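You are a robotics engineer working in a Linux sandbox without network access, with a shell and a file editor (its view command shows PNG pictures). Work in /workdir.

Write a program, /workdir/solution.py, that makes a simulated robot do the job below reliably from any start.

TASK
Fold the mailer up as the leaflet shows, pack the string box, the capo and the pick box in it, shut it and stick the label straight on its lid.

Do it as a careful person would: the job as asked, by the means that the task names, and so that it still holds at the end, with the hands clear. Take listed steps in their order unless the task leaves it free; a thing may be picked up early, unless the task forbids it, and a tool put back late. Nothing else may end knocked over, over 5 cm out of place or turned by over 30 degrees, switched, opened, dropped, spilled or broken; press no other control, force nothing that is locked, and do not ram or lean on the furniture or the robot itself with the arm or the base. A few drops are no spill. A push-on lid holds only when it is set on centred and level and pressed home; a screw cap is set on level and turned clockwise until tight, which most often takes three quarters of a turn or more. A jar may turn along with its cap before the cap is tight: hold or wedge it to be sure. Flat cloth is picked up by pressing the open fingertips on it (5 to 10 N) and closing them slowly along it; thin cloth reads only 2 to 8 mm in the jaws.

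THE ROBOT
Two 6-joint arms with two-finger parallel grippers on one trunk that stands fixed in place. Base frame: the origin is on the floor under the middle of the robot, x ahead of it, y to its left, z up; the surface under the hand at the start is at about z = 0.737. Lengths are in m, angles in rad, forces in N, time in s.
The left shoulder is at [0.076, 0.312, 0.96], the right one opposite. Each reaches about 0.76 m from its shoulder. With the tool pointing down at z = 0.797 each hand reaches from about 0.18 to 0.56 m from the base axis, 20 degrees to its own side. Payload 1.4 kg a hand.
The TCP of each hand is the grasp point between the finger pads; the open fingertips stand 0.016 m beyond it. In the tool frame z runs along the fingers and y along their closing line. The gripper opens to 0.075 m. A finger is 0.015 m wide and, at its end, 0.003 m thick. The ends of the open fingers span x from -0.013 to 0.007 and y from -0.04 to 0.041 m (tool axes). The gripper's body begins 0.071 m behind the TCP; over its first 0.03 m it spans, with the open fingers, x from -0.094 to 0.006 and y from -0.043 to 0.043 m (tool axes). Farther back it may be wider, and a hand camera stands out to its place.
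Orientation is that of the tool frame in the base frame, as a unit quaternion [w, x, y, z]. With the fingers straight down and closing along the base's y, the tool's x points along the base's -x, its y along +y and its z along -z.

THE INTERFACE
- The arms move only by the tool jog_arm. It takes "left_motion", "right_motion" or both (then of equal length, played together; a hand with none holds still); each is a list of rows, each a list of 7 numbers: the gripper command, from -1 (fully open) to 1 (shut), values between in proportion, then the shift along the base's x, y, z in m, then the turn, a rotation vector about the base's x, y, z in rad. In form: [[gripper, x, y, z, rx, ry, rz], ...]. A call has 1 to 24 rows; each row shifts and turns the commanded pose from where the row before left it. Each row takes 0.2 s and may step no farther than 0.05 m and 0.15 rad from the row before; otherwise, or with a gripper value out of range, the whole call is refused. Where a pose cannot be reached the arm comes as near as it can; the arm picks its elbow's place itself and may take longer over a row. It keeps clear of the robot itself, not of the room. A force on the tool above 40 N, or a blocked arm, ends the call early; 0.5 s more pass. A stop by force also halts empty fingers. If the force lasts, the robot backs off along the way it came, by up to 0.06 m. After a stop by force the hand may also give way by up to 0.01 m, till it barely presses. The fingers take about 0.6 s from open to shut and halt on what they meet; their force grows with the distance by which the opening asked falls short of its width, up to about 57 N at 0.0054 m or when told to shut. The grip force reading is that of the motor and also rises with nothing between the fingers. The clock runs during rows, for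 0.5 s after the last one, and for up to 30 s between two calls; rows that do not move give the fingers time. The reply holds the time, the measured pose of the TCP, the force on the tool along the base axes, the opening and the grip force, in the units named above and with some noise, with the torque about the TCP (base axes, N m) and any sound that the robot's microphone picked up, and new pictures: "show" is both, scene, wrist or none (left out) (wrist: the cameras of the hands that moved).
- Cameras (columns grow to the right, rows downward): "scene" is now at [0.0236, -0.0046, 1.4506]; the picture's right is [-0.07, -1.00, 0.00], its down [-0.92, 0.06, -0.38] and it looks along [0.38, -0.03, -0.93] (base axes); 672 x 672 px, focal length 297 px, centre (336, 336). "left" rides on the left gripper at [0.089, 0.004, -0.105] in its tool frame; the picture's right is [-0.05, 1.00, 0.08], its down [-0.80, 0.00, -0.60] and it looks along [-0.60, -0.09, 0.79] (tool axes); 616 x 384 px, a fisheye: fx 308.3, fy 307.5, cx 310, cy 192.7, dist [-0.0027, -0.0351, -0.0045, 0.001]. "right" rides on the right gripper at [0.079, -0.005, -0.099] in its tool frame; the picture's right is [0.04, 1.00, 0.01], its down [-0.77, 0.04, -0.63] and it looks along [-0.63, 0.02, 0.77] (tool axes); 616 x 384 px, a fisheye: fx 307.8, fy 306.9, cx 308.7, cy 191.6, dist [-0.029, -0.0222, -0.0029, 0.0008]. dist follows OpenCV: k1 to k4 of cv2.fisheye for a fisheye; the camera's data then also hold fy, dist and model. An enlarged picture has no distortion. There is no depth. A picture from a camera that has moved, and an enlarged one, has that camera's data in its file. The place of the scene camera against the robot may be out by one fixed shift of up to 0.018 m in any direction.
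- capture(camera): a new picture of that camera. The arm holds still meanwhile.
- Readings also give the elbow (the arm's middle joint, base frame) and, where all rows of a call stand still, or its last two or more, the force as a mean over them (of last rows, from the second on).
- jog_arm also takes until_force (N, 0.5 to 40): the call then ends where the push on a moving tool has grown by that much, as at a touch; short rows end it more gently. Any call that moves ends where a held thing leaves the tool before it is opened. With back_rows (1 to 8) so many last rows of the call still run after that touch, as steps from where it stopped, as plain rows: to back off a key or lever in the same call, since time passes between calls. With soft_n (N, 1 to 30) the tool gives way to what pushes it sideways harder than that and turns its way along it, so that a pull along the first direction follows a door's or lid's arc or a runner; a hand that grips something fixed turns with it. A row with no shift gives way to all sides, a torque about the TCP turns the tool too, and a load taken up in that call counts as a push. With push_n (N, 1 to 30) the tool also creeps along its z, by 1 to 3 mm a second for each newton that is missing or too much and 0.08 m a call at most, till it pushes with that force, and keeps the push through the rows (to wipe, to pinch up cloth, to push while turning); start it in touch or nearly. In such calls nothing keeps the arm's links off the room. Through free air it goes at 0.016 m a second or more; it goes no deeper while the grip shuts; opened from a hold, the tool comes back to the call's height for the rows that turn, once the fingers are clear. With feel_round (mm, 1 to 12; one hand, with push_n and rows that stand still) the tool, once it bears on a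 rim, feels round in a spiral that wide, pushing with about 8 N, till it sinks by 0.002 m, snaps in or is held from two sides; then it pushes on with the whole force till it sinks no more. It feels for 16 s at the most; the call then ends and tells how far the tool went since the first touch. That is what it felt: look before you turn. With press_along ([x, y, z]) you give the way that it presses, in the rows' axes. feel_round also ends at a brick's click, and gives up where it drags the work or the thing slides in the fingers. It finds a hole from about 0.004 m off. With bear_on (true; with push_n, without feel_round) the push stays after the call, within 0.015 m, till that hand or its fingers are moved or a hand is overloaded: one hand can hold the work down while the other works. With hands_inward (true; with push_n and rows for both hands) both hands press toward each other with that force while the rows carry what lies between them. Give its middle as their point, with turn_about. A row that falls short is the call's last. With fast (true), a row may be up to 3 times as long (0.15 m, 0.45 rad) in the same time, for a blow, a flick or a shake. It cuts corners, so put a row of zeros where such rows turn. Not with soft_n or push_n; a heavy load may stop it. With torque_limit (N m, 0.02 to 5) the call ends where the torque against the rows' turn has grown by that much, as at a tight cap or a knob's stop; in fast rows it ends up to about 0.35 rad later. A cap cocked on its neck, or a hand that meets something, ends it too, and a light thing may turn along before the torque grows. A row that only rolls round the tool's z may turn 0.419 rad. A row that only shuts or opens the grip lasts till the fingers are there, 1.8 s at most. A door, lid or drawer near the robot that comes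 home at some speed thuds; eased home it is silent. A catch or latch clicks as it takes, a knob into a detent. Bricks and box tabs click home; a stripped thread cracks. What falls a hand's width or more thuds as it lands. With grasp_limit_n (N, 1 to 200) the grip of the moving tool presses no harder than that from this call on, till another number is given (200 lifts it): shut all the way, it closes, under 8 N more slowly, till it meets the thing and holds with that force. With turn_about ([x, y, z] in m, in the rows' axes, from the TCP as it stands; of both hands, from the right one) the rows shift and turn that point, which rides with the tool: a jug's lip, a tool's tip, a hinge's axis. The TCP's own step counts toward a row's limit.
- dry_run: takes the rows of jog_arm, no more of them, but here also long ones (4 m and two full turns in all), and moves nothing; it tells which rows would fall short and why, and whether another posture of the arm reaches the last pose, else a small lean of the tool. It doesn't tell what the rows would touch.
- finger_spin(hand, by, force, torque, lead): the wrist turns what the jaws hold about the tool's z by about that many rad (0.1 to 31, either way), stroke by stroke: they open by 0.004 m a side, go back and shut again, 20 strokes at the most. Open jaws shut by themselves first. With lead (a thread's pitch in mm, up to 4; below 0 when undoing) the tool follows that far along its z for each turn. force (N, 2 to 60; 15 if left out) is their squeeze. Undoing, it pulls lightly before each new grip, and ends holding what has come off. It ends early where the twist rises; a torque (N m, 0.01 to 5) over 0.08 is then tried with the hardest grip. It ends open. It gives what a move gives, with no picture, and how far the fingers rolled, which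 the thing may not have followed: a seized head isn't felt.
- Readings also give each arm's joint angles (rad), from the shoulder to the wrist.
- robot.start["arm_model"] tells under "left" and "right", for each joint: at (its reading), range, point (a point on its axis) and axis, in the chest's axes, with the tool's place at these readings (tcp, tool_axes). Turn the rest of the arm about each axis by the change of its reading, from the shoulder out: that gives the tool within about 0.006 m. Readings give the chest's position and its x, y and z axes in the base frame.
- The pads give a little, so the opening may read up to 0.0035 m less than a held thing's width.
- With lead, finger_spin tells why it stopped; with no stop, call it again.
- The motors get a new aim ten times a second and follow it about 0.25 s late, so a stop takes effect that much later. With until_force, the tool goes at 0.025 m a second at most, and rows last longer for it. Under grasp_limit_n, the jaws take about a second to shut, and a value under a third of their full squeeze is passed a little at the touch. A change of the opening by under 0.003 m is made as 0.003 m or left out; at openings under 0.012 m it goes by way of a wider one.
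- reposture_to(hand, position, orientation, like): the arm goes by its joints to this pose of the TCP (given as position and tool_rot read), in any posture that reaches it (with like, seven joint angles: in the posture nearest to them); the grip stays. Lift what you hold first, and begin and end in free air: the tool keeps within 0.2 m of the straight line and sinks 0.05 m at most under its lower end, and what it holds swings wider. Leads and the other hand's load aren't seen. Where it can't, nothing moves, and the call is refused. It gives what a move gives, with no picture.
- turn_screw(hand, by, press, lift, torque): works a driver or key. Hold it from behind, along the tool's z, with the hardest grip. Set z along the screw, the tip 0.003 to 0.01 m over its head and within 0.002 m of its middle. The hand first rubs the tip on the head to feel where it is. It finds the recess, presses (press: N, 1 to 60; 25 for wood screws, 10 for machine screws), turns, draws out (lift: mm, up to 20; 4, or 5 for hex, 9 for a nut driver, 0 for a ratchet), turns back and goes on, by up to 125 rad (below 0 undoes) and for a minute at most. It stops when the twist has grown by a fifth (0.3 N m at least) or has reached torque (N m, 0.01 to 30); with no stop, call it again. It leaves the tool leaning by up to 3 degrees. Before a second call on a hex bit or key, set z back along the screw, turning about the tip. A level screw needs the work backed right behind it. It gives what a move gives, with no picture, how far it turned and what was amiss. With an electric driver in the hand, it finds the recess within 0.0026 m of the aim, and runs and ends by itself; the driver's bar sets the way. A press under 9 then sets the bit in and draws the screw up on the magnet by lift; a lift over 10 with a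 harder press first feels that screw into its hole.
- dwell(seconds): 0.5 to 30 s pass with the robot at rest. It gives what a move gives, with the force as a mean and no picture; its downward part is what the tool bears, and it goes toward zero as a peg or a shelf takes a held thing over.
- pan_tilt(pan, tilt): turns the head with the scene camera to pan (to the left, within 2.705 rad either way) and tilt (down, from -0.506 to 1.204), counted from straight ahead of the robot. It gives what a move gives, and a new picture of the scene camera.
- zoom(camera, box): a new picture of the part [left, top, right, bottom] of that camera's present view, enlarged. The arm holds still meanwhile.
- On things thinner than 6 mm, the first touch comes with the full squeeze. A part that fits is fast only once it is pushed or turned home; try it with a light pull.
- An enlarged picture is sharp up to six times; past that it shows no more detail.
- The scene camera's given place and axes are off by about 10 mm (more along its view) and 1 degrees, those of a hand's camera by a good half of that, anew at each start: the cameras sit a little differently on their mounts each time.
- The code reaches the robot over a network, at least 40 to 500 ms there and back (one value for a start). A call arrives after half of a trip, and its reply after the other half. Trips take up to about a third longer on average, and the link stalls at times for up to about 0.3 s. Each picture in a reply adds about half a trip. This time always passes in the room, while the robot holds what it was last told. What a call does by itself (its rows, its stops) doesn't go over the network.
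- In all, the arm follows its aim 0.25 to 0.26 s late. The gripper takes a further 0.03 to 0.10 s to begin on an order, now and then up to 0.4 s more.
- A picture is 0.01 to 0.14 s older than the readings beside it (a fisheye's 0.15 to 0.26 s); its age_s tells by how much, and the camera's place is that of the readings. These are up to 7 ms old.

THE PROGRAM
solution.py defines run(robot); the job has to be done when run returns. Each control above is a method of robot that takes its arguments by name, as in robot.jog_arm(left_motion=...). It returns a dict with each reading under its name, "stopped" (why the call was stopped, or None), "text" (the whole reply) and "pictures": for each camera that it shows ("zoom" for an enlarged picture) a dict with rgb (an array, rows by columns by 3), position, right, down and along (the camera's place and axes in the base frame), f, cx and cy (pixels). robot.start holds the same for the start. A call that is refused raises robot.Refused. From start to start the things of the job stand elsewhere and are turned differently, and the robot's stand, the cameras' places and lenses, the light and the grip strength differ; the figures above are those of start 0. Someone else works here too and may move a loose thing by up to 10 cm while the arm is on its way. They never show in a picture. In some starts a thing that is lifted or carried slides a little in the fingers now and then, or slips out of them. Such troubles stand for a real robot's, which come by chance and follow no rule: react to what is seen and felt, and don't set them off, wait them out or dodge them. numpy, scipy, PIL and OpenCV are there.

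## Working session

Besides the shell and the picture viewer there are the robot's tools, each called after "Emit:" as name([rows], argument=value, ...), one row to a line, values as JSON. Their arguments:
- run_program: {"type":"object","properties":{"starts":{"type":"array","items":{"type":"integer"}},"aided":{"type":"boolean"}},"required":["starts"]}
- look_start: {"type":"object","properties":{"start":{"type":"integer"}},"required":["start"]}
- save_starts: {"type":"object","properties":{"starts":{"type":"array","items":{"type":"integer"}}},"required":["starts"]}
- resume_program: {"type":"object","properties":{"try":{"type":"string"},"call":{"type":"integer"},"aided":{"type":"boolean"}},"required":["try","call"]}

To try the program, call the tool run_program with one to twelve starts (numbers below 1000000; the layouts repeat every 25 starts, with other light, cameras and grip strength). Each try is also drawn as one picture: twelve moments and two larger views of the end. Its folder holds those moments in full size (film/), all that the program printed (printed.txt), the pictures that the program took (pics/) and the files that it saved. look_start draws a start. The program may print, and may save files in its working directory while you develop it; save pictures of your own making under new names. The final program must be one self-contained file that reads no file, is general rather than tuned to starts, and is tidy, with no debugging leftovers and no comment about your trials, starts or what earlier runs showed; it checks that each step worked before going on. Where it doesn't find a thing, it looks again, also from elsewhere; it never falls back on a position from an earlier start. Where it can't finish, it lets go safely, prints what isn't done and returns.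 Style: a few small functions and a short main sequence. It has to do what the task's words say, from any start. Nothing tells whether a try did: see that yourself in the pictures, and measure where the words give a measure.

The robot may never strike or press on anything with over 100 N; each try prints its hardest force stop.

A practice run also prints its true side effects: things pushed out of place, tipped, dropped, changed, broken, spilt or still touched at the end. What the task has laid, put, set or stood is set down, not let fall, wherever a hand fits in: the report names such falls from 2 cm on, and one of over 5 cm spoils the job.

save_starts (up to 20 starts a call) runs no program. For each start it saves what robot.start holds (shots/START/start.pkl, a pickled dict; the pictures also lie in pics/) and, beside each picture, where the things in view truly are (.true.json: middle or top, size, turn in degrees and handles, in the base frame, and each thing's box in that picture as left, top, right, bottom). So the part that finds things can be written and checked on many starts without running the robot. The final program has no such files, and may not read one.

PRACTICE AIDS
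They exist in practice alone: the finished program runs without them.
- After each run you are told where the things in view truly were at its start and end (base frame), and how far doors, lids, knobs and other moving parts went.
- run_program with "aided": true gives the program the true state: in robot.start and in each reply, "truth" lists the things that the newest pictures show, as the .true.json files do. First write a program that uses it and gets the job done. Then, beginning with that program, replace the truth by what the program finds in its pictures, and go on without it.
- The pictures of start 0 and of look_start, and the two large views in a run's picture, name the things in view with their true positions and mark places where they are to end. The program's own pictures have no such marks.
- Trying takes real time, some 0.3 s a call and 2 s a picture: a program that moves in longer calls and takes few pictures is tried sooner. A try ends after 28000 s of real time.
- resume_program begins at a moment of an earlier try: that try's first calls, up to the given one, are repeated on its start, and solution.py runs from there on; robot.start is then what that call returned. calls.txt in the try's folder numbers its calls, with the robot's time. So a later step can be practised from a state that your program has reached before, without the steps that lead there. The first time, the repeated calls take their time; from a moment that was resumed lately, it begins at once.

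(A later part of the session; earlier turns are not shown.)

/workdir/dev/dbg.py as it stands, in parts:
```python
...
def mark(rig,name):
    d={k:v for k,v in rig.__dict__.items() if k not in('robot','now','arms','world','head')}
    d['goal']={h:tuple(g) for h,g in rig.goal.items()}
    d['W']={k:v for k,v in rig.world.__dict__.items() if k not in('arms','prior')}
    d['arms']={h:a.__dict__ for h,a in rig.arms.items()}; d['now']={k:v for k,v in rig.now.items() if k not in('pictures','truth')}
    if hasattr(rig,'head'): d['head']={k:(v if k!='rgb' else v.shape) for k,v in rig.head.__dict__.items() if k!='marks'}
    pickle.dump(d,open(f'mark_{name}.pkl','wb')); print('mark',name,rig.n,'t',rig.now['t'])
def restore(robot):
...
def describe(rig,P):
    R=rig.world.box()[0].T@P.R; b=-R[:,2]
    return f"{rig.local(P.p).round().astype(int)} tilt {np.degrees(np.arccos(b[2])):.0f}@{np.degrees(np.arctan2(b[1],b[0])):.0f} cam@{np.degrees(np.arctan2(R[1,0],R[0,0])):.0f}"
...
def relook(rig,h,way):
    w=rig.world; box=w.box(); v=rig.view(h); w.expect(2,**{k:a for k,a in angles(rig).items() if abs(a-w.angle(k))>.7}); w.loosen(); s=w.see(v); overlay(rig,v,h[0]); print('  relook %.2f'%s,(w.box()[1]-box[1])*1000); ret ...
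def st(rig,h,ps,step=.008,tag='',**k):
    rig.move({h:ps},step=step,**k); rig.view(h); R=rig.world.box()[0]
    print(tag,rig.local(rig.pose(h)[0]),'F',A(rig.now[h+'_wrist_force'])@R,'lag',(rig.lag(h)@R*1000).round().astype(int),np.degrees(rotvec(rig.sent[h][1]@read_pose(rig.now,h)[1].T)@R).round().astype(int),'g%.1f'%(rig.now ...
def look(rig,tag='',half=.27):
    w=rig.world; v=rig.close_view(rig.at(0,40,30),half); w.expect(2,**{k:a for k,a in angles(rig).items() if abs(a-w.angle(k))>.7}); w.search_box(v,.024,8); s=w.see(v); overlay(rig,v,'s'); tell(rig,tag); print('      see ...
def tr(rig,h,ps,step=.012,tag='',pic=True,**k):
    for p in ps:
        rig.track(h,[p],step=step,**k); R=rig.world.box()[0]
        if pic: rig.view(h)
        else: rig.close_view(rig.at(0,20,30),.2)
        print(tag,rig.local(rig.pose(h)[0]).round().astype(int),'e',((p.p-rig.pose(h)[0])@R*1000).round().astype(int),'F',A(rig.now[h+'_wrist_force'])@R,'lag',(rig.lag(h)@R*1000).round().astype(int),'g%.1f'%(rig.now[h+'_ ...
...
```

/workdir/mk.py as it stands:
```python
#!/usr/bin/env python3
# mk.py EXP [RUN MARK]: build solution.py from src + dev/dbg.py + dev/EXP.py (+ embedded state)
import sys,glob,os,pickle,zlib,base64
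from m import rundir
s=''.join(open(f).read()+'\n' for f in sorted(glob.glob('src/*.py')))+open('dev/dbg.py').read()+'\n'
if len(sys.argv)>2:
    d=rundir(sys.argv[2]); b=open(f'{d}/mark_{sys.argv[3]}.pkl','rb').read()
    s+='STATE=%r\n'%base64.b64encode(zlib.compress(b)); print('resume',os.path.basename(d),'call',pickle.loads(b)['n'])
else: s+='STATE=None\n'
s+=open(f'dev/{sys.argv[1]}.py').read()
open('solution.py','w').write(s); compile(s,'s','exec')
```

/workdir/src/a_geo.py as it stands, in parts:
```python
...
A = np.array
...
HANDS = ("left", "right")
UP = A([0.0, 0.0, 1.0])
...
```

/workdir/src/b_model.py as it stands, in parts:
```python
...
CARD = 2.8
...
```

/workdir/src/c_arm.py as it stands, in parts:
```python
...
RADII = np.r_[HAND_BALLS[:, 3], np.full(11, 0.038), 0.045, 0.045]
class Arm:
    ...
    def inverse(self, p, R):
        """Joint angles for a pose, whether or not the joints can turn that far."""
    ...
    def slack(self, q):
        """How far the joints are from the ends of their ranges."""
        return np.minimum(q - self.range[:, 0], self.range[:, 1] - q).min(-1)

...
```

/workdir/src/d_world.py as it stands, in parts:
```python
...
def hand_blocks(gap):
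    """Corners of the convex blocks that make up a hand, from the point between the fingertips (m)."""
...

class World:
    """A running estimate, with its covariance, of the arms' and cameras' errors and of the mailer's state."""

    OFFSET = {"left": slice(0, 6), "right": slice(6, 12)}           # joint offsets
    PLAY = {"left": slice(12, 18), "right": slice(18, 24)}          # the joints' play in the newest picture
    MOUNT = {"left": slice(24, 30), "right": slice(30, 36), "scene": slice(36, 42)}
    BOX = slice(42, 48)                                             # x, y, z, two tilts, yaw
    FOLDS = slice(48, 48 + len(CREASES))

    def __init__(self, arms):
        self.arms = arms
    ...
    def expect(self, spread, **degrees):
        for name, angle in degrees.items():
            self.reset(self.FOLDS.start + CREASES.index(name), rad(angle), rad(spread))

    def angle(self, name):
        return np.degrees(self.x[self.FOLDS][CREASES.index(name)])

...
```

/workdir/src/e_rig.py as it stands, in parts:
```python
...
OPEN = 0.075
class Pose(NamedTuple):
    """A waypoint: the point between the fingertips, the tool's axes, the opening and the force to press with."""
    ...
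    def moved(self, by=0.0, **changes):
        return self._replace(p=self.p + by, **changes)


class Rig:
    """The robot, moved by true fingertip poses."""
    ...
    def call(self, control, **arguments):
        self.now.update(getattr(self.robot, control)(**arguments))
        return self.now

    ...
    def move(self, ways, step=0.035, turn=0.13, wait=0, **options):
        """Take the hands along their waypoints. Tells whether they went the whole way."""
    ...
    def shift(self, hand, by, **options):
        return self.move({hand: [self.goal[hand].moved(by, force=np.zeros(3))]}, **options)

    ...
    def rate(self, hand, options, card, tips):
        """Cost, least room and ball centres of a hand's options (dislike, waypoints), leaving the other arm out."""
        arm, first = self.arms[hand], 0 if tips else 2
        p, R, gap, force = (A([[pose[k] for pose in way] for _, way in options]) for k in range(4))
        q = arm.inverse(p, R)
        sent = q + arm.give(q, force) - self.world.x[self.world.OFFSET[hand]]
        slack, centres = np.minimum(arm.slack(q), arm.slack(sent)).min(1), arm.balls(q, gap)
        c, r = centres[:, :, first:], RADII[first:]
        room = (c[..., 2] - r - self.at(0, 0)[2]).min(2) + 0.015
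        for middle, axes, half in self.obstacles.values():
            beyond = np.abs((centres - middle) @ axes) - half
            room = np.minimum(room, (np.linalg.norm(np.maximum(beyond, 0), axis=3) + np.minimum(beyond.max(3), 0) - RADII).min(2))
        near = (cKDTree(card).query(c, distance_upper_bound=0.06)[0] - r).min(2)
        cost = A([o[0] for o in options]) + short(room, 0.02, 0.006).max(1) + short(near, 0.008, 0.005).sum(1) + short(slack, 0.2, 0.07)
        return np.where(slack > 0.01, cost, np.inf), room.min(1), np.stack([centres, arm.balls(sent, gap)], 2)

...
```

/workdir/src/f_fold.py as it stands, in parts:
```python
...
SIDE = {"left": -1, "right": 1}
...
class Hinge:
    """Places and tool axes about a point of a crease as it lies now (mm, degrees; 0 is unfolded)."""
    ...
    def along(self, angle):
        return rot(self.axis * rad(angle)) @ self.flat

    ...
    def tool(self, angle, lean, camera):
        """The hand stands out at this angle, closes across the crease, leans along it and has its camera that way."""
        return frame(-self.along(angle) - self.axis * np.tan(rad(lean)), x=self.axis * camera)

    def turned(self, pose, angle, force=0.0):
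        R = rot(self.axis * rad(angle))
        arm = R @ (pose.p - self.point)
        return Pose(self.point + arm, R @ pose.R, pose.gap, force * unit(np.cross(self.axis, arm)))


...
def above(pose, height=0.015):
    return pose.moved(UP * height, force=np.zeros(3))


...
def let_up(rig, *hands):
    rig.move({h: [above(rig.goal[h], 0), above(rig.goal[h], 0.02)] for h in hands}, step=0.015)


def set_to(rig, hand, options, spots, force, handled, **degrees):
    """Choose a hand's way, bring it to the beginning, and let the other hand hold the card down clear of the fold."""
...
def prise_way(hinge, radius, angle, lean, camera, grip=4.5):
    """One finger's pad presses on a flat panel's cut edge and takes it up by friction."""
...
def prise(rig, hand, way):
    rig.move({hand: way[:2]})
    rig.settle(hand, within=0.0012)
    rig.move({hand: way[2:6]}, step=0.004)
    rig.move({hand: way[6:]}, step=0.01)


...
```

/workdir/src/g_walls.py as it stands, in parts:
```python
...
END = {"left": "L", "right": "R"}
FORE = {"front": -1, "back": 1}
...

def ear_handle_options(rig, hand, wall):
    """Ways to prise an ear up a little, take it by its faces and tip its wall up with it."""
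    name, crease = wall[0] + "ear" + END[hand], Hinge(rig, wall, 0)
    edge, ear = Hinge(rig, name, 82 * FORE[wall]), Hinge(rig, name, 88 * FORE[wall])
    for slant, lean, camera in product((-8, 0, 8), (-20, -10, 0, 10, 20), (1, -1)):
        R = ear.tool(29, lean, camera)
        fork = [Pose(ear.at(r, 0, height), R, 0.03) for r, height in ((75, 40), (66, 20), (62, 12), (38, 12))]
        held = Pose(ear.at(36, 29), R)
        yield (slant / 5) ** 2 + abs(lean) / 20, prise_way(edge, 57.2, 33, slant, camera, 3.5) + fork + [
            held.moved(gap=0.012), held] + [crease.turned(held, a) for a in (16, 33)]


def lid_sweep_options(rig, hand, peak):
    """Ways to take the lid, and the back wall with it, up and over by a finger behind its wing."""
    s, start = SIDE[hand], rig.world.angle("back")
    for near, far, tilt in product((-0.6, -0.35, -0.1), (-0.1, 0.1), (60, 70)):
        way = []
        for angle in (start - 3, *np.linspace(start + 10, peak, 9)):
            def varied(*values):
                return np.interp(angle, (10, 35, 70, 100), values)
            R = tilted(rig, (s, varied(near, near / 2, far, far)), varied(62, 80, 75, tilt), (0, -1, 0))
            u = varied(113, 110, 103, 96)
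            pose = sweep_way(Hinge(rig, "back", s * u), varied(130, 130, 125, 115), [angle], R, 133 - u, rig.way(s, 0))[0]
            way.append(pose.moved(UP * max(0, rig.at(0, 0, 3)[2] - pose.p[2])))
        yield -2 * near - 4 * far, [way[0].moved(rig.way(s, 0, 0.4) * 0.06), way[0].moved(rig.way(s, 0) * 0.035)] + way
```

```bash
cd /workdir && cat >> dev/dbg.py <<'E'
def why(rig,h,options,card=None,n=4):
    card=rig.world.card() if card is None else card
    cost,room,balls=rig.rate(h,options,card,False); arm=rig.arms[h]
    sl=[arm.slack(arm.inverse(A([p.p for p in o[1]]),A([p.R for p in o[1]]))).min() for o in options]
    for i in np.lexsort((-A(sl),cost))[:n]:
        way=options[i][1]; q=arm.inverse(A([p.p for p in way]),A([p.R for p in way])); S=np.minimum(q-arm.range[:,0],arm.range[:,1]-q); c=balls[i,:,0]
        def at(M): k=np.unravel_index(M.argmin(),M.shape); return '%.0f@%d/%d'%(M.min()*1000,*k)
        s='table '+at((c[...,2]-RADII-rig.at(0,0)[2])+(np.arange(len(RADII))<2))
        for name,(middle,axes,half) in rig.obstacles.items():
            b=np.abs((c-middle)@axes)-half; D=np.linalg.norm(np.maximum(b,0),axis=2)+np.minimum(b.max(2),0)-RADII
            if D.min()<.02: s+=f' {name} '+at(D)
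        print('  why',h[0],i,'cost %.1f d%.1f'%(cost[i],options[i][0]),'slack',at(S),s,'card',at(cKDTree(card).query(c)[0]-RADII+(np.arange(len(RADII))<2)),'|',describe(rig,way[len(way)//2]),'>',describe(rig,way[-1]))
_b1=Rig.best
def _b2(self,options,cards=None,**k):
    try: w=_b1(self,options,cards,**k)
    except Trouble:
        for h in options: why(self,h,options[h],(cards or {}).get(h))
        raise
    if self.verdict[0]>10:
        for h in options: why(self,h,[options[h][self.verdict[2][h]]],(cards or {}).get(h))
    return w
Rig.best=_b2
E
cat > mo <<'E'
#!/bin/sh
./mk.py "$@" && python3 dev/mock.py ${S:-13} | grep -E "plan|mock|ERR|!|why"
E
chmod +x mo; ./mo x11 030 slid
```

```text
resume 030_start13 call 36
  plan cost 1.1 room 16 1.1s l d0.0 [-134   82   25] tilt 6@-180 cam@-90 | r d0.6 [20 48 23] tilt 15@-90 cam@-121
  why l 13 cost 29.0 d0.5 slack 468@14/4 table 1@12/2 robot -11@10/26 string box -12@12/21 capo 11@17/40 card 7@17/23 | [-117  -82   33] tilt 6@180 cam@-90 > [-126  -74   31] tilt 60@172 cam@-80
  why l 3 cost 31.5 d3.1 slack 468@14/4 table 1@12/2 robot -11@10/26 string box -12@12/21 capo 11@17/40 card 7@17/23 | [-117  -82   34] tilt 10@-127 cam@-89 > [-126  -74   31] tilt 60@172 cam@-80
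  why l 23 cost 31.5 d3.1 slack 468@14/4 table 1@12/2 robot -11@10/26 string box -12@12/21 capo 11@17/40 card 7@17/23 | [-117  -82   34] tilt 10@127 cam@-91 > [-126  -74   31] tilt 60@172 cam@-80
  why l 15 cost 52.1 d0.0 slack 297@17/3 table -13@17/23 robot 10@14/26 string box -15@12/21 capo -17@17/40 pick box -2@17/40 card -10@17/23 | [-117  -82   33] tilt 6@180 cam@-90 > [-126  -74   31] tilt 66@163 cam@-90
  why r 1326 cost 0.5 d0.4 slack 553@0/3 table 15@1/2 robot 19@0/28 card 14@1/3 | [ 20 -48   3] tilt 0@-180 cam@-119 > [ 20 -48   3] tilt 0@-180 cam@-119
  why r 1331 cost 0.5 d0.4 slack 517@0/3 table 15@1/3 robot 19@0/28 card 14@1/2 | [ 20 -48   3] tilt 0@-180 cam@31 > [ 20 -48   3] tilt 0@-180 cam@31
  why r 1327 cost 0.5 d0.4 slack 472@0/3 table 15@1/2 robot 19@0/28 card 14@1/2 | [ 20 -48   3] tilt 0@-180 cam@-89 > [ 20 -48   3] tilt 0@-180 cam@-89
  why r 1330 cost 0.5 d0.4 slack 441@0/3 table 15@1/3 robot 19@0/28 card 13@1/2 | [ 20 -48   3] tilt 0@-180 cam@1 > [ 20 -48   3] tilt 0@-180 cam@1
ERROR Trouble('the arms have no room for this move') [('run', 1013), ('set_to', 802)]
```

```bash
cd /workdir && cat dev/top.py dev/lib.py && python3 - <<'E'
import json,numpy as np
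for n in range(25):
    T={}
    for c in['left','right','scene']:
        for t in json.load(open(f'shots/{n}/pics/000_{c}.true.json'))['things']: T[t['name']]=t
    f=lambda k:('%4d %4d %4d'%(T[k]['centre'][0]*1000,T[k]['centre'][1]*1000,T[k]['yaw'])) if k in T else '   -    -    -'
    print('%2d'%n,'m',f('mailer'),'| tray',f('spares tray'),'| lab',f('label'))
print([k for k in T if not k.startswith('mailer')],T['string box'])
E
```

```text
exec(open('/workdir/dev/lib.py').read())
tiles=[]
for n in eval(sys.argv[1]):
    st=pickle.load(open(f'shots/{n}/start.pkl','rb')); T={}
    for c in['scene','left','right']:
        for t in json.load(open(f'shots/{n}/pics/000_{c}.true.json'))['things']: T[t['name']]=t
    f=f'runs/006_start{n}/pics/002_scene.png'
    cam=Camera(loadpic(f) if os.path.exists(f) else st['pictures']['scene']); z=T['mailer']['centre'][2] if 'mailer' in T else .74
    s=float(sys.argv[2]); xs=np.arange(1.0,.15,-s); ys=np.arange(.75,-.65,-s)
    X=np.stack([*np.meshgrid(xs,ys,indexing='ij'),np.full((len(xs),len(ys)),z)],-1); uv=cam.project(X).astype(np.float32)
    im=cv2.remap(cam.rgb,uv[...,0],uv[...,1],cv2.INTER_LINEAR); px=lambda p:(int((.75-p[1])/s),int((1-p[0])/s))
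    for x in(.3,.5,.7): cv2.line(im,px((x,.75)),px((x,-.65)),(0,255,255),1)
    for y in(-.3,0,.3): cv2.line(im,px((1,y)),px((.15,y)),(0,255,255),1)
    if 'label' in T:
        t=T['label']; R=rot([0,0,rad(t['yaw'])]); c=A(t['centre'])+R@[0,.038,0]
        cv2.polylines(im,[A([px(c+R@[a*.06,b*.059,0]) for a,b in((1,1),(1,-1),(-1,-1),(-1,1))])],True,(255,0,0),1)
    cv2.putText(im,str(n),(3,18),0,.7,(255,255,0),2); tiles.append(im)
c=int(sys.argv[3])
while len(tiles)%c: tiles.append(tiles[0]*0)
Image.fromarray(np.vstack([np.hstack(tiles[i:i+c]) for i in range(0,len(tiles),c)])).save('/tmp/a.png')
import glob,json,pickle,sys,os,time
for f in sorted(glob.glob('/workdir/src/[a-d]_*.py')): exec(open(f).read())
from PIL import Image
np.set_printoptions(suppress=True,precision=2,linewidth=170)
def loadpic(f):
    p=json.load(open(f[:-4]+'.json')); p['rgb']=A(Image.open(f).convert('RGB')); return p
def draw(view):
    im=view.rgb.copy(); uv,vis,good=view.marks
    for q,g in zip(uv[vis],good[vis]): cv2.circle(im,(int(round(q[0])),int(round(q[1]))),1,(0,255,0) if g else (255,0,0),-1)
    return im
 0 m  401 -107  -34 | tray    -    -    - | lab  484 -361  -83
 1 m  498   35   36 | tray    -    -    - | lab  649 -198  -86
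 2 m  359   99  -66 | tray  390  413  -79 | lab  503 -220  -81
 3 m  443  141  -94 | tray  409  468  -74 | lab  565 -142  -80
 4 m  393 -197  -73 | tray    -    -    - | lab  329 -477 -108
 5 m  456   17  159 | tray    -    -    - | lab  576 -315  -87
 6 m  473 -112 -131 | tray    -    -    - | lab  473 -443  -97
 7 m  344   10  -88 | tray    -    -    - | lab  482 -247  -91
 8 m  353   -6 -115 | tray  411  302  -81 | lab  492 -297  -86
 9 m  474   46  -94 | tray    -    -    - | lab  565 -272  -91
10 m  411  -73  -59 | tray    -    -    - | lab  434 -404  -96
11 m  376  -82  -84 | tray    -    -    - | lab  391 -411 -102
12 m  392   35  -69 | tray  390  419  -86 | lab  481 -266  -85
13 m  399   83  -89 | tray  419  398  -76 | lab  572 -274  -74
14 m  393  112 -103 | tray    -    -    - | lab  551 -199  -84
15 m  476   47  -52 | tray  474  367  -85 | lab  551 -286  -83
16 m  458   -9  -65 | tray  495  399  -85 | lab  554 -277  -81
17 m  357  -66  -92 | tray  453  286  -81 | lab  452 -309  -91
18 m  471  -63  -65 | tray    -    -    - | lab  443 -354 -101
19 m  423  120  -76 | tray  437  506  -81 | lab  516 -172  -78
20 m  490   81 -136 | tray    -    -    - | lab  498 -262  -97
21 m  440    8  -47 | tray  568  380  -98 | lab  480 -263 -100
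22 m  359  205  -62 | tray    -    -    - | lab  558  -72  -78
23 m  414 -147 -119 | tray    -    -    - | lab  387 -447 -103
24 m  423   59 -178 | tray    -    -    - | lab  429 -332  -93
['string box', 'capo', 'pick box', 'label'] {'name': 'string box', 'centre': [0.37, 0.367, 0.757], 'size': [0.09, 0.045, 0.021], 'yaw': -98.0, 'tilt': 0, 'foot_top_z': [0.746, 0.768], 'box': [185, 355, 226, 379]}
```

```bash
cd /workdir && python3 dev/top.py "range(25)" 0.004 5
```

```text
(no output)
```

View /tmp/a.png

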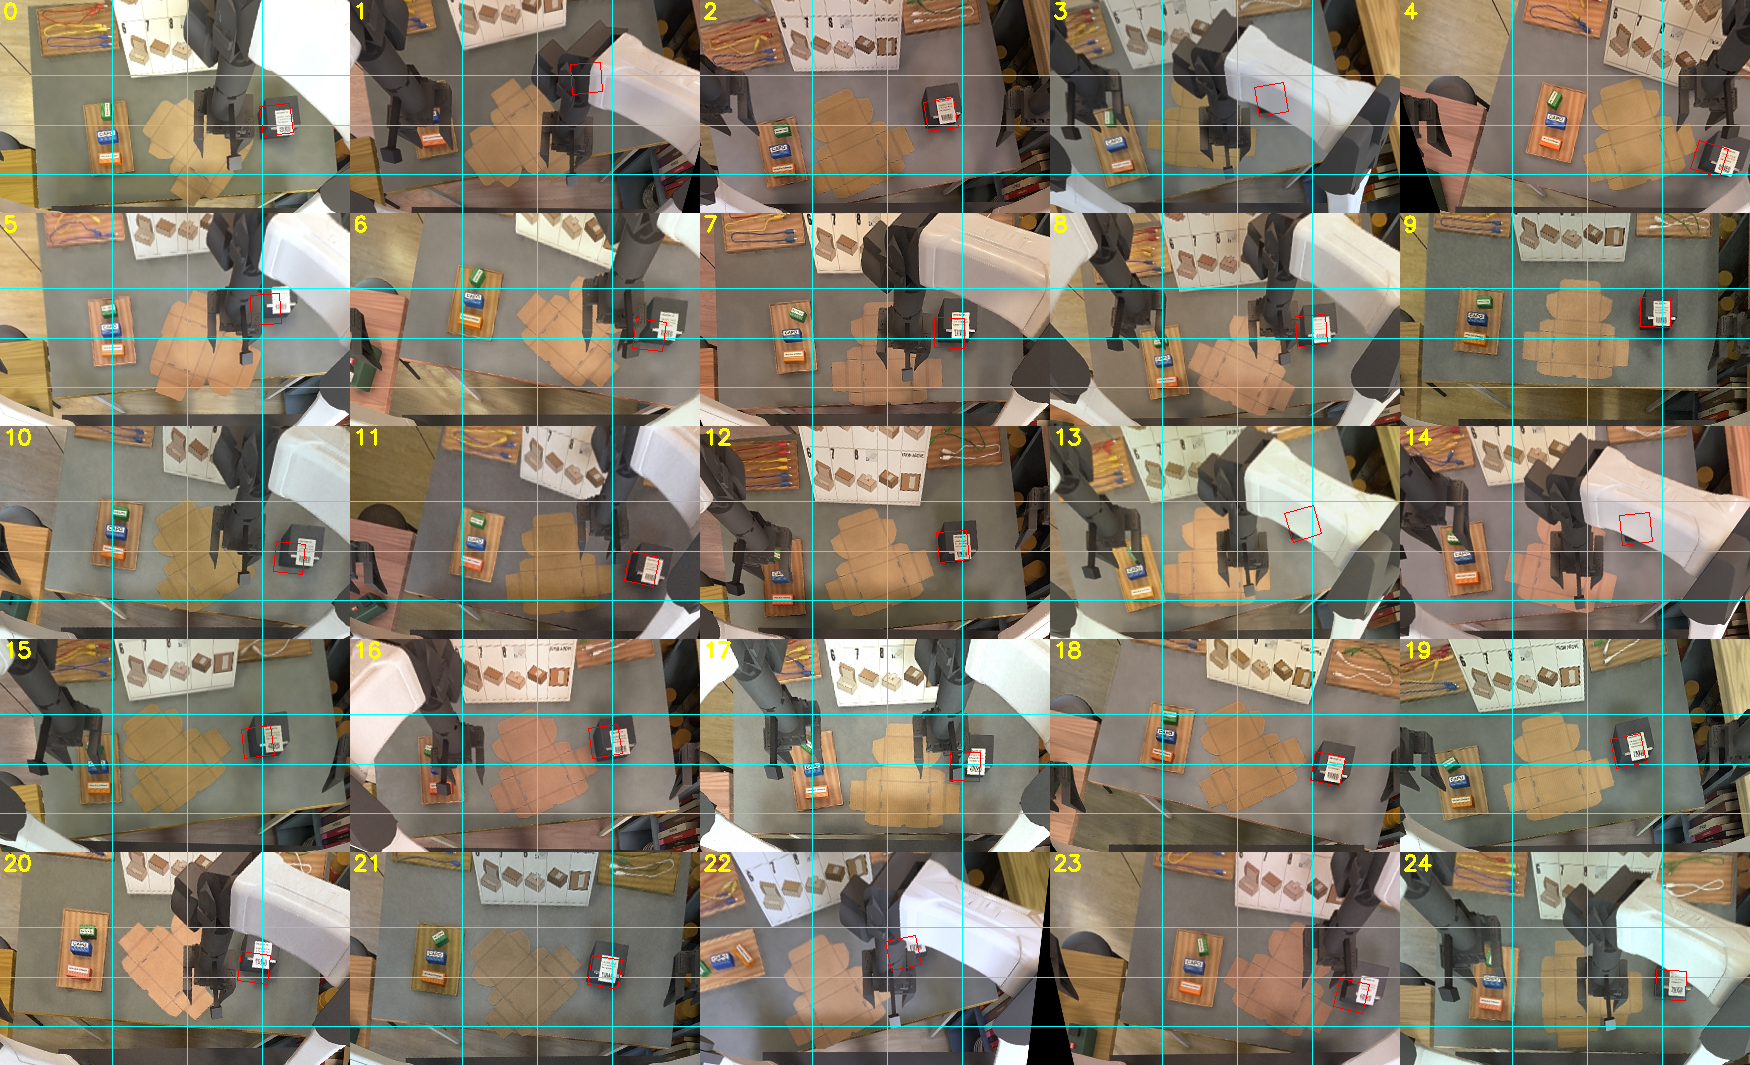

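```bash
cd /workdir && cat > dev/x10.py <<'E'
def run(robot):
    rig=restore(robot); w=rig.world; L,R=HANDS
    w.expect(2,bearL=30,back=17)
    T_=T(rig,-1,-1,10,x=(-1,0,0))
    P=lambda u,v,h,f=0:Pose(rig.at(u,v,h),T_,0,-f*UP)
    rig.move({L:[P(-140,30,70),P(-135,68,50)]}); st(rig,L,[P(-135,66,25)]); st(rig,L,[P(-138,70,5,2)]); st(rig,L,[P(-135,68,50)],.02)
    st(rig,L,[P(-135,66,25),P(-138,70,5,2)]); rig.call('dwell',seconds=8); st(rig,L,[P(-135,68,50)],.02)
    st(rig,L,[P(-135,66,25),P(-138,70,5,2)]); rig.call('dwell',seconds=25); st(rig,L,[P(-135,68,50)],.02)
E
./mo x10 036 lift
```

```text
resume 036_start13 call 116
mock calls 17 t 13.399999999999999
```

Emit:
resume_program(try="036_start13", call=116, aided=true)

```text
start 13: the program ran to its end; ended at 199 s after 17 calls; force stops 0; side effects: pa mailer is still touched; picture: runs/040_start13/film.png
truly, at the start (base frame, m): mailer middle [0.399, 0.083, 0.751], turned -89.0 degrees; string box middle [0.335, 0.376, 0.764], turned -79.0 degrees; mailer inside top [0.403, 0.083, 0.753], turned -89.0 degrees; capo middle [0.419, 0.398, 0.765], turned -76.0 degrees; pick box middle [0.491, 0.401, 0.765], turned -145.0 degrees; label middle [0.572, -0.274, 0.825], turned -74.0 degrees; mailer right front ear middle [0.313, -0.04, 0.751], turned to -0.0 degrees (shut 90.0, open 0.0); mailer left inner wall middle [0.397, 0.27, 0.751], turned to 0.0 degrees (shut 90.0, open 0.0); mailer left wall top middle [0.398, 0.24, 0.751], turned to 0.0 degrees (shut 90.0, open 0.0); mailer front wall middle [0.31, 0.082, 0.751], turned to 0.0 degrees (shut 90.0, open 0.0); mailer left front ear middle [0.31, 0.204, 0.751], turned to -0.0 degrees (shut 90.0, open 0.0); mailer left outer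 wall middle [0.398, 0.209, 0.751], turned to 0.0 degrees (shut 90.0, open 0.0); spares tray middle [0.419, 0.398, 0.755], turned -76.0 degrees; mailer right outer wall middle [0.4, -0.043, 0.751], turned to 0.0 degrees (shut 90.0, open 0.0); mailer right wall top middle [0.401, -0.074, 0.751], turned to 0.0 degrees (shut 90.0, open 0.0); mailer right inner wall middle [0.401, -0.104, 0.751], turned to 0.0 degrees (shut 90.0, open 0.0)
truly, at the end (base frame, m): mailer middle [0.427, 0.037, 0.751], turned -89.0 degrees; string box middle [0.335, 0.376, 0.764], turned -79.0 degrees; mailer inside top [0.431, 0.037, 0.753], turned -89.0 degrees; capo middle [0.419, 0.398, 0.765], turned -76.0 degrees; pick box middle [0.491, 0.401, 0.765], turned -145.0 degrees; label middle [0.572, -0.274, 0.825], turned -74.0 degrees; mailer back wall middle [0.515, 0.038, 0.758], turned to 14.2 degrees (shut 90.0, open 0.0); mailer left back ear middle [0.511, 0.16, 0.761], turned to 7.9 degrees (shut 90.0, open 0.0); mailer left outer wall middle [0.424, 0.163, 0.752], turned to 0.8 degrees (shut 90.0, open 0.0); mailer left wall top middle [0.424, 0.194, 0.752], turned to 1.1 degrees (shut 90.0, open 0.0); mailer left inner wall middle [0.423, 0.224, 0.754], turned to 1.2 degrees (shut 90.0, open 0.0); mailer right back ear middle [0.516, -0.084, 0.758], turned to 0.0 degrees (shut 90.0, open 0.0); mailer left lid wing middle [0.599, 0.147, 0.779], turned to 0.0 degrees (shut 90.0, open 0.0); mailer right outer wall middle [0.429, -0.089, 0.751], turned to 0.1 degrees (shut 90.0, open 0.0); mailer lid middle [0.6, 0.04, 0.779], turned to -0.4 degrees (shut 90.0, open 0.0); mailer front wall middle [0.338, 0.035, 0.751], turned to 0.0 degrees (shut 90.0, open 0.0)
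truly, parts that move: mailer right front ear turns from 90 (shut) to 0 (open) degrees: -0 at the start, -0 to -0 on the way, -0 at the end; mailer left inner wall turns from 90 (shut) to 0 (open) degrees: 0 at the start, 0 to 1.2 on the way, 1.2 at the end; mailer left wall top turns from 90 (shut) to 0 (open) degrees: 0 at the start, 0 to 1.1 on the way, 1.1 at the end; mailer front wall turns from 90 (shut) to 0 (open) degrees: 0 at the start, 0 to 0 on the way, 0 at the end; mailer left front ear turns from 90 (shut) to 0 (open) degrees: -0 at the start, -0 to -0 on the way, 0 at the end; mailer left outer wall turns from 90 (shut) to 0 (open) degrees: 0 at the start, 0 to 0.9 on the way, 0.8 at the end; mailer right outer wall turns from 90 (shut) to 0 (open) degrees: 0 at the start, 0 to 0.1 on the way, 0.1 at the end; mailer right wall top turns from 90 (shut) to 0 (open) degrees: 0 at the start, 0 to 0 on the way, 0 at the end
 [-132.9   68.8   26.3] F [-0.   0.2  0.2] lag [-1 -4 -2] [0 0 0] g0.0    119  box [427  37 751] yaw -89 tilt 0 bearL=22 back=17 outerL=1 topL=1 innerL=1
 [-136.2   67.4    4.6] F [-0.1 -1.   3.4] lag [-2 -5 -7] [-1  0  0] g0.0    121  box [427  37 751] yaw -89 tilt 0 bearL=-1 back=15 outerL=1 topL=1 innerL=1
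 [-134.5   68.    44.9] F [ 0.1  1.5 -0.6] lag [ 1 -1  5] [0 0 0] g0.0    123  box [427  37 751] yaw -89 tilt 0 back=15 bearL=10 outerL=1 topL=1 innerL=1
 [-136.9   65.9    3.9] F [ 0.3 -0.7  2.3] lag [-1 -3 -7] [-1  0  0] g0.0    125  box [427  37 751] yaw -89 tilt 0 bearL=-1 back=15 outerL=1 topL=1 innerL=1
 [-135.1   67.9   46. ] F [-0.6 -0.4 -1. ] lag [ 1 -1  4] [0 0 0] g0.0    128  box [427  37 751] yaw -89 tilt 0 back=15 bearL=8 outerL=1 topL=1 innerL=1
 [-136.9   65.8    3.7] F [-0.9 -2.4  2.7] lag [-1 -3 -6] [0 0 0] g0.0    130  box [427  37 751] yaw -89 tilt 0 bearL=-1 back=14 outerL=1 topL=1 innerL=1
 [-134.    67.1   45.1] F [ 1.4 -0.4 -0.8] lag [0 0 4] [0 0 0] g0.0    133  box [427  37 751] yaw -89 tilt 0 back=14 bearL=8 outerL=1 topL=1 innerL=1
```

```bash
cd /workdir && python3 - <<'E'
s=open('src/f_fold.py').read()
s=s.replace('''    def turned(self''','''    def pushing(self, length, angle, R, gap, overlap=14):
        """The pose in which one open finger's pad, reaching that far over the panel's far edge, holds it at this angle."""
        z, y = R[:, 2], R[:, 1] * np.sign(np.cross(R[:, 1], R[:, 2]) @ self.axis)
        inward = z / np.linalg.norm(np.cross(z, self.axis)) if z @ self.along(angle + 90) < 0 else -self.along(angle)
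        return Pose(self.at(length, angle, -CARD / 2) + inward * overlap / 1000 + y * gap / 2, R, gap)

    def turned(self''',1)
open('src/f_fold.py','w').write(s)
s=open('src/g_walls.py').read()
a=s.index('def ear_handle_options'); b=s.index('def lid_sweep_options')
s=s[:a]+'''def ear_handle_options(rig, hand, wall):
    """Ways to prise an ear up, take it by its faces, tip its wall up with it and press it flat again."""
    name, crease, f = wall[0] + "ear" + END[hand], Hinge(rig, wall, 0), FORE[wall]
    edge, ear = Hinge(rig, name, 82 * f), Hinge(rig, name, 87 * f)
    for slant, lean, camera, lift in product((-8, 0, 8), (-24, -12, 0, 12, 24), (1, -1), (44, 54)):
        R, way = ear.tool(56, lean, camera), prise_way(edge, 57.2, 56, slant, camera, 3.5)
        way += [Pose(ear.at(r, 56), R, gap) for r, gap in ((75, OPEN), (36, OPEN), (27, 0.04), (25, 0))]
        way += [crease.turned(way[-1], a) for a in (lift / 2, lift)]
        way += [way[-1].moved(-0.045 * way[-1].R[:, 2], gap=0.04)]
        way += [Pose(rig.at(SIDE[hand] * u, f * v, w), way[0].R) for u, v, w in ((128, 58, 70), (132, 64, 30), (138, 69, 4))]
        yield (slant / 5) ** 2 + abs(lean) / 20 + (54 - lift) / 5, way


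def front_sweep_options(rig, hand, peak):
    """Ways to push the front wall up and over with one open finger."""
    start = rig.world.angle("front")
    for u, lean, camera, first in product((45, 70), (-30, -15, 0, 15, 30), (1, -1), (62, 72)):
        wall = Hinge(rig, "front", SIDE[hand] * u)
        way = [wall.pushing(55, a, wall.tool(np.interp(a, (20, 110), (first, 92)), lean, camera), 0.04).moved(force=f * wall.along(a + 90))
               for a, f in zip(np.linspace(start, peak, 9), [0] + [3.5] * 8)]
        yield (lean / 20) ** 2 + first / 10 - 6, [way[0].moved(rig.way(0, -1) * 0.012 + UP * h) for h in (0.045, 0)] + way


'''+s[b:]
s=s.replace("for near, far, tilt in product((-0.6, -0.35, -0.1), (-0.1, 0.1), (60, 70)):","for near, far, tilt, first in product((-0.6, -0.35, -0.1), (-0.1, 0.1), (60, 70), (54, 64)):").replace("varied(62, 80, 75, tilt)","varied(first, 80, 75, tilt)").replace("(10, 35, 70, 100)","(start, 40, 70, 100)").replace("yield -2 * near - 4 * far,","yield (64 - first) / 5 - 2 * near - 4 * far,")
s=s.replace("rig.way(s, 0, 0.4) * 0.06","rig.way(s, 0, 0.8) * 0.06").replace("rig.way(s, 0) * 0.035","rig.way(s, 0, 0.2) * 0.03")
open('src/g_walls.py','w').write(s)
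E
cat > dev/x11.py <<'E'
def run(robot):
    rig=restore(robot); w=rig.world; L,R=HANDS
    for wall in('front','back'):
        f=FORE[wall]; ear=wall[0]+'earL'
        way=set_to(rig,L,list(ear_handle_options(rig,L,wall)),[(abs(u-10)/30+(50-v)/20,u,f*v) for u in(-10,20,50,80) for v in(30,48)],12,[ear,wall,'outerL'],**{wall:54})
        way=relook(rig,L,way); prise(rig,L,way[:10]); rig.trim[L]*=0
        st(rig,L,[way[9].moved(rig.way(-1,0,1)*.015,force=np.zeros(3)),way[10]],.015,'off')
        st(rig,L,way[11:14],.01,'pinch',wait=3); st(rig,L,way[14:16],.008,'lift',turn=.08,wait=8)
        rig.move({L:[way[15].moved(gap=.04)]},wait=1); st(rig,L,way[16:18],.025,'out'); st(rig,L,way[18:]+[way[-1].moved(force=-2*UP)],.012,'flat',wait=5); let_up(rig,L,R)
        look(rig); mark(rig,wall)
    way=set_to(rig,L,list(lid_sweep_options(rig,L,146)),[(abs(u)/30+abs(v+15)/15,u,v) for u in(0,20,40) for v in(-15,-25,-35)],13,['lid','wingL'],back=140)
    mark(rig,'pre'); rig.move({L:way[1:2]})
    tr(rig,L,way[2:],pic=False); rig.call('dwell',seconds=5); tr(rig,L,way[-1:],pic=False)
    rig.trim[L]*=0; rig.move({L:way[-2:-8:-1]}); rig.shift(L,rig.way(-1,0)*.07); let_up(rig,R); look(rig); mark(rig,'up')
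    way=set_to(rig,L,list(front_sweep_options(rig,L,140)),[(abs(u+20)/20+abs(v)/15,u,v) for u in(-20,0,20,40) for v in(0,15)],16,['front'],front=140)
    mark(rig,'pre2'); rig.move({L:way[1:2]})
    tr(rig,L,way[2:]); rig.call('dwell',seconds=5); tr(rig,L,way[-1:])
    rig.trim[L]*=0; rig.move({L:[above(p,0) for p in way[-2:-6:-1]]}); rig.shift(L,UP*.04); let_up(rig,R); look(rig); mark(rig,'walls')
E
./mo x11 030 slid
```

```text
resume 030_start13 call 36
  plan cost 6.7 room 9 0.8s l d2.6 [-134  -82   25] tilt 6@-180 cam@-90 | r d0.6 [ 20 -48  23] tilt 15@-30 cam@-120
  plan cost 2.0 room 13 1.4s l d0.0 [-134   82   25] tilt 6@-180 cam@-90 | r d0.6 [20 48 23] tilt 15@-59 cam@-120
  plan cost 22.1 room 12 0.5s l d3.6 [-160  189   40] tilt 54@-149 cam@-71 | r d4.2 [ 40 -35  23] tilt 43@-119 cam@22
  why l 0 cost 3.8 d3.6 slack 184@5/4 table 4@3/2 robot 19@0/28 card 20@3/26 | [-105  138  103] tilt 76@-171 cam@-81 > [-96 -31  71] tilt 60@-174 cam@-86
  why r 0 cost 18.3 d4.2 slack 579@0/3 table -3@1/23 robot 19@0/28 card -5@0/27 | [ 40 -35   3] tilt 43@-119 cam@22 > [ 40 -35   3] tilt 43@-119 cam@22
  plan cost 6.5 room 11 0.8s l d1.8 [ -66 -105   38] tilt 23@-131 cam@175 | r d2.5 [ 0  0 23] tilt 43@1 cam@-89
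mock calls 97 t 100.80000000000003
```

Emit:
resume_program(try="030_start13", call=36, aided=true)

```text
start 13: the program crashed; ended at 167 s after 67 calls; force stops 0; side effects: pa mailer is still touched; pa mailer front is still touched; picture: runs/041_start13/film.png
truly, at the start (base frame, m): mailer middle [0.399, 0.083, 0.751], turned -89.0 degrees; string box middle [0.335, 0.376, 0.764], turned -79.0 degrees; mailer inside top [0.403, 0.083, 0.753], turned -89.0 degrees; capo middle [0.419, 0.398, 0.765], turned -76.0 degrees; pick box middle [0.491, 0.401, 0.765], turned -145.0 degrees; label middle [0.572, -0.274, 0.825], turned -74.0 degrees; mailer right front ear middle [0.313, -0.04, 0.751], turned to -0.0 degrees (shut 90.0, open 0.0); mailer left inner wall middle [0.397, 0.27, 0.751], turned to 0.0 degrees (shut 90.0, open 0.0); mailer left wall top middle [0.398, 0.24, 0.751], turned to 0.0 degrees (shut 90.0, open 0.0); mailer front wall middle [0.31, 0.082, 0.751], turned to 0.0 degrees (shut 90.0, open 0.0); mailer left front ear middle [0.31, 0.204, 0.751], turned to -0.0 degrees (shut 90.0, open 0.0); mailer left outer wall middle [0.398, 0.209, 0.751], turned to 0.0 degrees (shut 90.0, open 0.0); spares tray middle [0.419, 0.398, 0.755], turned -76.0 degrees; mailer right outer wall middle [0.4, -0.043, 0.751], turned to 0.0 degrees (shut 90.0, open 0.0); mailer right wall top middle [0.401, -0.074, 0.751], turned to 0.0 degrees (shut 90.0, open 0.0); mailer right inner wall middle [0.401, -0.104, 0.751], turned to 0.0 degrees (shut 90.0, open 0.0)
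truly, at the end (base frame, m): mailer middle [0.429, 0.034, 0.751], turned -90.0 degrees; string box middle [0.335, 0.376, 0.764], turned -79.0 degrees; mailer inside top [0.433, 0.034, 0.753], turned -90.0 degrees; capo middle [0.419, 0.398, 0.765], turned -76.0 degrees; pick box middle [0.491, 0.401, 0.765], turned -145.0 degrees; label middle [0.572, -0.274, 0.825], turned -74.0 degrees; mailer front wall middle [0.341, 0.034, 0.758], turned to 14.5 degrees (shut 90.0, open 0.0); mailer left lid wing middle [0.608, 0.139, 0.751], turned to 0.0 degrees (shut 90.0, open 0.0); mailer right front ear middle [0.341, -0.088, 0.758], turned to 0.0 degrees (shut 90.0, open 0.0); mailer right outer wall middle [0.427, -0.092, 0.751], turned to 0.0 degrees (shut 90.0, open 0.0); mailer left back ear middle [0.517, 0.155, 0.755], turned to 8.8 degrees (shut 90.0, open 0.0); mailer right wall top middle [0.427, -0.123, 0.751], turned to 0.0 degrees (shut 90.0, open 0.0); mailer back wall middle [0.518, 0.033, 0.751], turned to -0.0 degrees (shut 90.0, open 0.0); mailer right inner wall middle [0.427, -0.154, 0.751], turned to -0.0 degrees (shut 90.0, open 0.0); mailer right back ear middle [0.515, -0.089, 0.751], turned to 0.0 degrees (shut 90.0, open 0.0); mailer lid middle [0.605, 0.032, 0.751], turned to 0.0 degrees (shut 90.0, open 0.0)
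truly, parts that move: mailer right front ear turns from 90 (shut) to 0 (open) degrees: -0 at the start, -0 to -0 on the way, 0 at the end; mailer left inner wall turns from 90 (shut) to 0 (open) degrees: 0 at the start, 0 to 0 on the way, -0 at the end; mailer left wall top turns from 90 (shut) to 0 (open) degrees: 0 at the start, 0 to 0.1 on the way, 0.1 at the end; mailer front wall turns from 90 (shut) to 0 (open) degrees: 0 at the start, 0 to 43.2 on the way, 14.5 at the end; mailer left front ear turns from 90 (shut) to 0 (open) degrees: -0 at the start, -1.2 to 55.9 on the way, 9.1 at the end; mailer left outer wall turns from 90 (shut) to 0 (open) degrees: 0 at the start, 0 to 0 on the way, 0 at the end; mailer right outer wall turns from 90 (shut) to 0 (open) degrees: 0 at the start, 0 to 0 on the way, 0 at the end; mailer right wall top turns from 90 (shut) to 0 (open) degrees: 0 at the start, 0 to 0 on the way, 0 at the end
k pre 78 t 137.9
 [-115  191    5] e [ 2 -1 -2] F [-0.   2.  -1.4] lag [ 3 -1 -2] g0.0    81  box [428  34 751] yaw -90 tilt 0 front=15 bearL=9
 [-110  193    4] e [-2  1 -1] F [ 1.3 -3.   1. ] lag [ 0  0 -3] g0.0    83  box [428  34 751] yaw -90 tilt 0 front=15 bearL=9
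 [-110  180   35] e [-1  5  9] F [-0.5  0.9 -0.5] lag [-1  5  6] g0.0    85  box [428  34 751] yaw -90 tilt 0 front=15 bearL=9
 [-109  168   79] e [ 0 -2  1] F [-0.9  2.3 -0.8] lag [-1  2  6] g0.0    87  box [428  34 751] yaw -90 tilt 0 front=15 bearL=9 fearL=9
 [-107  139  107] e [ 1 -1 -3] F [ 1.2 -2.2  0.3] lag [1 1 2] g0.0    89  box [428  34 751] yaw -90 tilt 0 front=14 bearL=9 fearL=9
 [-102  102  120] e [ 1 -1 -1] F [-0.9  2.1 -1.3] lag [1 0 2] g0.0    91  box [428  34 751] yaw -90 tilt 0 front=14 bearL=9
 [-97  60 118] e [0 1 1] F [-0.5  1.1 -0.9] lag [1 1 2] g0.0    93  box [428  34 751] yaw -90 tilt 0 front=14 bearL=9
 [-95  27 110] e [-1  0  1] F [-0.7  0.1 -0.6] lag [0 2 3] g0.0    95  box [428  34 751] yaw -90 tilt 0 front=14 bearL=9 fearL=9
 [-95  -3  95] e [-1 -2  0] F [ 0.3 -0.5 -0.7] lag [-1 -1  3] g0.0    97  box [429  34 751] yaw -90 tilt 0 front=14 fearL=9 bearL=9
 [-97 -31  73] e [ 1  0 -3] F [0.3 0.5 0. ] lag [0 0 1] g0.0    99  box [429  34 751] yaw -90 tilt 0 front=14 fearL=9 bearL=9
 [-97 -31  71] e [1 0 0] F [-0.3 -0.   0.1] lag [1 0 1] g0.0    102  box [429  34 751] yaw -90 tilt 0 front=14 fearL=9 bearL=9
Traceback (most recent call last):
  File "solution.py", line 1039, in run
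    rig.trim[L]*=0; rig.move({L:way[-2:-8:-1]}); rig.shift(L,rig.way(-1,0)*.07); let_up(rig,R); look(rig); mark(rig,'up')
                                                 ~~~~~~~~~^^^^^^^^^^^^^^^^^^^^^
  File "solution.py", line 639, in shift
    return self.move({hand: [self.goal[hand].moved(by, force=np.zeros(3))]}, **options)
           ~~~~~~~~~^^^^^^^^^^^^^^^^^^^^^^^^^^^^^^^^^^^^^^^^^^^^^^^^^^^^^^^^^^^^^^^^^^^
  File "solution.py", line 620, in move
    p1, R1 = self.command_for(hand, pose.moved(self.trim[hand]))
             ~~~~~~~~~~~~~~~~^^^^^^^^^^^^^^^^^^^^^^^^^^^^^^^^^^^
  File "solution.py", line 598, in command_for
    raise Trouble(f"the {hand} hand cannot reach {np.round(pose.p, 3).tolist()}")
<run_path>.Trouble: the left hand cannot reach [0.589, 0.208, 0.831]
```

```bash
cd /workdir && head -24 runs/041*/printed.txt; ls runs/041*/pics | grep png | tr '\n' ' '
```

```text
  plan cost 6.7 room 9 0.7s l d2.6 [-134  -82   25] tilt 6@-180 cam@-90 | r d0.6 [ 20 -48  23] tilt 15@-30 cam@-120
  relook 0.93 [ 0.3  0.3 -0.1]
off [-137.7  -87.1   63.5] F [ 0.1  1.8 -0.4] lag [1 0 0] [0 0 0] g74.9    45  box [427  37 751] yaw -89 tilt 0 fearL=18
pinch [-108.9  -87.3   25.1] F [-3.8 -1.6  5.2] lag [ 0  0 -3] [0 1 0] g2.2    47  box [427  36 751] yaw -89 tilt 0 fearL=55
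lift [-108.9  -62.9   36.2] F [-0.8 -1.5  1. ] lag [ 0 -2 -2] [-1  0  0] g2.2    49  box [427  36 751] yaw -89 tilt 0 fearL=56 front=43
out [-128.   -57.4   68.6] F [-0.4  1.5 -0.1] lag [ 0 -1  1] [0 0 0] g0.0    52  box [427  36 751] yaw -89 tilt 0 front=21 fearL=30
flat [-136.9  -68.9    5.9] F [1.  0.1 2.6] lag [-3 -2 -5] [-1  1 -1] g0.0    54  box [427  36 751] yaw -89 tilt 0 fearL=-1 front=16
    56  box [427  36 751] yaw -89 tilt 0 fearL=9 front=16
      seen 0.86 [422.6  31.9 750.9] -89.8
mark front 56 t 94.8
  plan cost 2.3 room 13 1.4s l d0.0 [-134   82   25] tilt 6@-180 cam@-90 | r d0.6 [20 48 23] tilt 15@-60 cam@-121
  relook 0.95 [2.9 0.4 0.3]
off [-136.9   88.7   66.1] F [0.4 0.9 0. ] lag [ 0 -2 -3] [0 0 0] g74.6    65  box [427  36 751] yaw -89 tilt 0 bearL=17 front=16
pinch [-111.2   87.8   24.1] F [ 0.3 -0.3  0.4] lag [ 2 -1 -2] [ 0 -1  0] g0.0    67  box [427  34 751] yaw -89 tilt 0 bearL=17 front=16
lift [-109.6   61.1   35.8] F [0.2 0.5 0. ] lag [ 1 -1 -2] [0 0 0] g0.0    69  box [427  34 751] yaw -89 tilt 0 bearL=17 front=16 fearL=9
out [-129.1   56.1   70.3] F [-0.5 -1.7 -0.5] lag [1 2 0] [0 0 0] g0.0    72  box [427  34 751] yaw -89 tilt 0 bearL=17 front=16
flat [-137.8   67.     2.3] F [-0.4 -0.6  0.3] lag [-2 -1 -5] [0 0 0] g0.0    74  box [427  34 751] yaw -89 tilt 0 front=16
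    76  box [427  34 751] yaw -89 tilt 0 bearL=9 front=16
      seen 0.79 [422.5  30.1 751.2] -90.4
mark back 76 t 129.1
  plan cost 18.6 room 15 0.5s l d3.1 [-160  190   40] tilt 54@-161 cam@-78 | r d4.2 [ 40 -35  23] tilt 43@-90 cam@23
  why l 0 cost 3.3 d3.1 slack 185@5/4 table 4@3/2 robot 19@0/28 card 30@3/26 | [-105  138  104] tilt 76@-173 cam@-83 > [-96 -31  71] tilt 70@-174 cam@-85
  why r 0 cost 15.3 d4.2 slack 870@0/5 table 5@1/4 robot 15@1/39 card -5@0/18 | [ 40 -35   3] tilt 43@-90 cam@23 > [ 40 -35   3] tilt 43@-90 cam@23
mark pre 78 t 137.9
049_zoom.png 053_left.png 060_left.png 063_left.png 065_left.png 069_left.png 072_left.png 074_zoom.png 078_left.png 085_left.png 088_left.png 090_left.png 094_left.png 097_left.png 099_zoom.png 105_zoom.png 107_zoom.png 110_zoom.png 112_zoom.png 114_zoom.png 116_zoom.png 118_zoom.png 121_zoom.png 123_zoom.png 125_zoom.png 129_zoom.png 
```

```bash
cd /workdir && python3 - <<'E'
s=open('src/g_walls.py').read()
s=s.replace('''        way += [Pose(ear.at(r, 56), R, gap) for r, gap in ((75, OPEN), (36, OPEN), (27, 0.04), (25, 0))]
''','''        way += [ear.pushing(r, 0, R, 0.07, 0).moved(UP * h) for r, h in ((70, 0.03), (63, 0.004), (45, 0.004))] + [Pose(ear.at(25, 56), R)]
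''')
s=s.replace("way[0].moved(rig.way(s, 0, 0.2) * 0.03)] + way","way[0].moved(rig.way(s, 0, 0.2) * 0.03)] + way + [\n            way[-3], way[-5], way[-5].moved(rig.way(s, 0) * 0.055)]")
open('src/g_walls.py','w').write(s)
s=open('src/d_world.py').read()
s=s.replace('''

class World''','''

HAND_CORNERS, CORNER_SPREAD = (np.concatenate(hand_blocks(gap))[np.r_[8:16, 24:64]] for gap in (0, 0.075))
CORNER_SPREAD = (CORNER_SPREAD - HAND_CORNERS) / 0.075


class World''',1)
open('src/d_world.py','w').write(s)
s=open('src/e_rig.py').read()
s=s.replace("room = (c[..., 2] - r - self.at(0, 0)[2]).min(2) + 0.015","""lowest = (R[:, :, 2] @ HAND_CORNERS.T + gap[..., None] * (R[:, :, 2] @ CORNER_SPREAD.T)).min(2) + p[..., 2]
        room = 2 * (lowest - self.at(0, 0, 4)[2])""")
open('src/e_rig.py','w').write(s)
s=open('dev/x11.py').read()
s=s.replace("tr(rig,L,way[2:],pic=False); rig.call('dwell',seconds=5); tr(rig,L,way[-1:],pic=False)","tr(rig,L,way[2:-3],pic=False); rig.call('dwell',seconds=5); tr(rig,L,way[-4:-3],pic=False)").replace("rig.move({L:way[-2:-8:-1]}); rig.shift(L,rig.way(-1,0)*.07);","rig.move({L:way[-3:]});").replace("for wall in('front','back')","for wall in('back',)")
open('dev/x11.py','w').write(s)
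E
./mo x11 041 front
```

```text
resume 041_start13 call 56
  plan cost 1.0 room 19 1.4s l d0.0 [-134   82   25] tilt 6@-180 cam@-90 | r d0.6 [20 48 23] tilt 15@-60 cam@-121
  plan cost 37.7 room 2 0.5s l d3.1 [-160  190   40] tilt 54@-161 cam@-78 | r d4.2 [ 40 -35  23] tilt 43@-89 cam@24
  why l 0 cost 17.2 d3.1 slack 62@14/3 table 4@3/2 robot 19@0/28 card 30@3/26 | [-101  102  118] tilt 71@-174 cam@-85 > [-156  102  118] tilt 71@-174 cam@-85
  why r 0 cost 20.5 d4.2 slack 858@0/4 table 5@1/4 robot 2@1/39 card -5@0/18 | [ 40 -35   3] tilt 43@-89 cam@24 > [ 40 -35   3] tilt 43@-89 cam@24
  plan cost 3.6 room 19 1.0s l d1.8 [ -66 -105   38] tilt 23@-131 cam@-5 | r d1.5 [-20   0  23] tilt 43@30 cam@-60
mock calls 77 t 71.10000000000001
```

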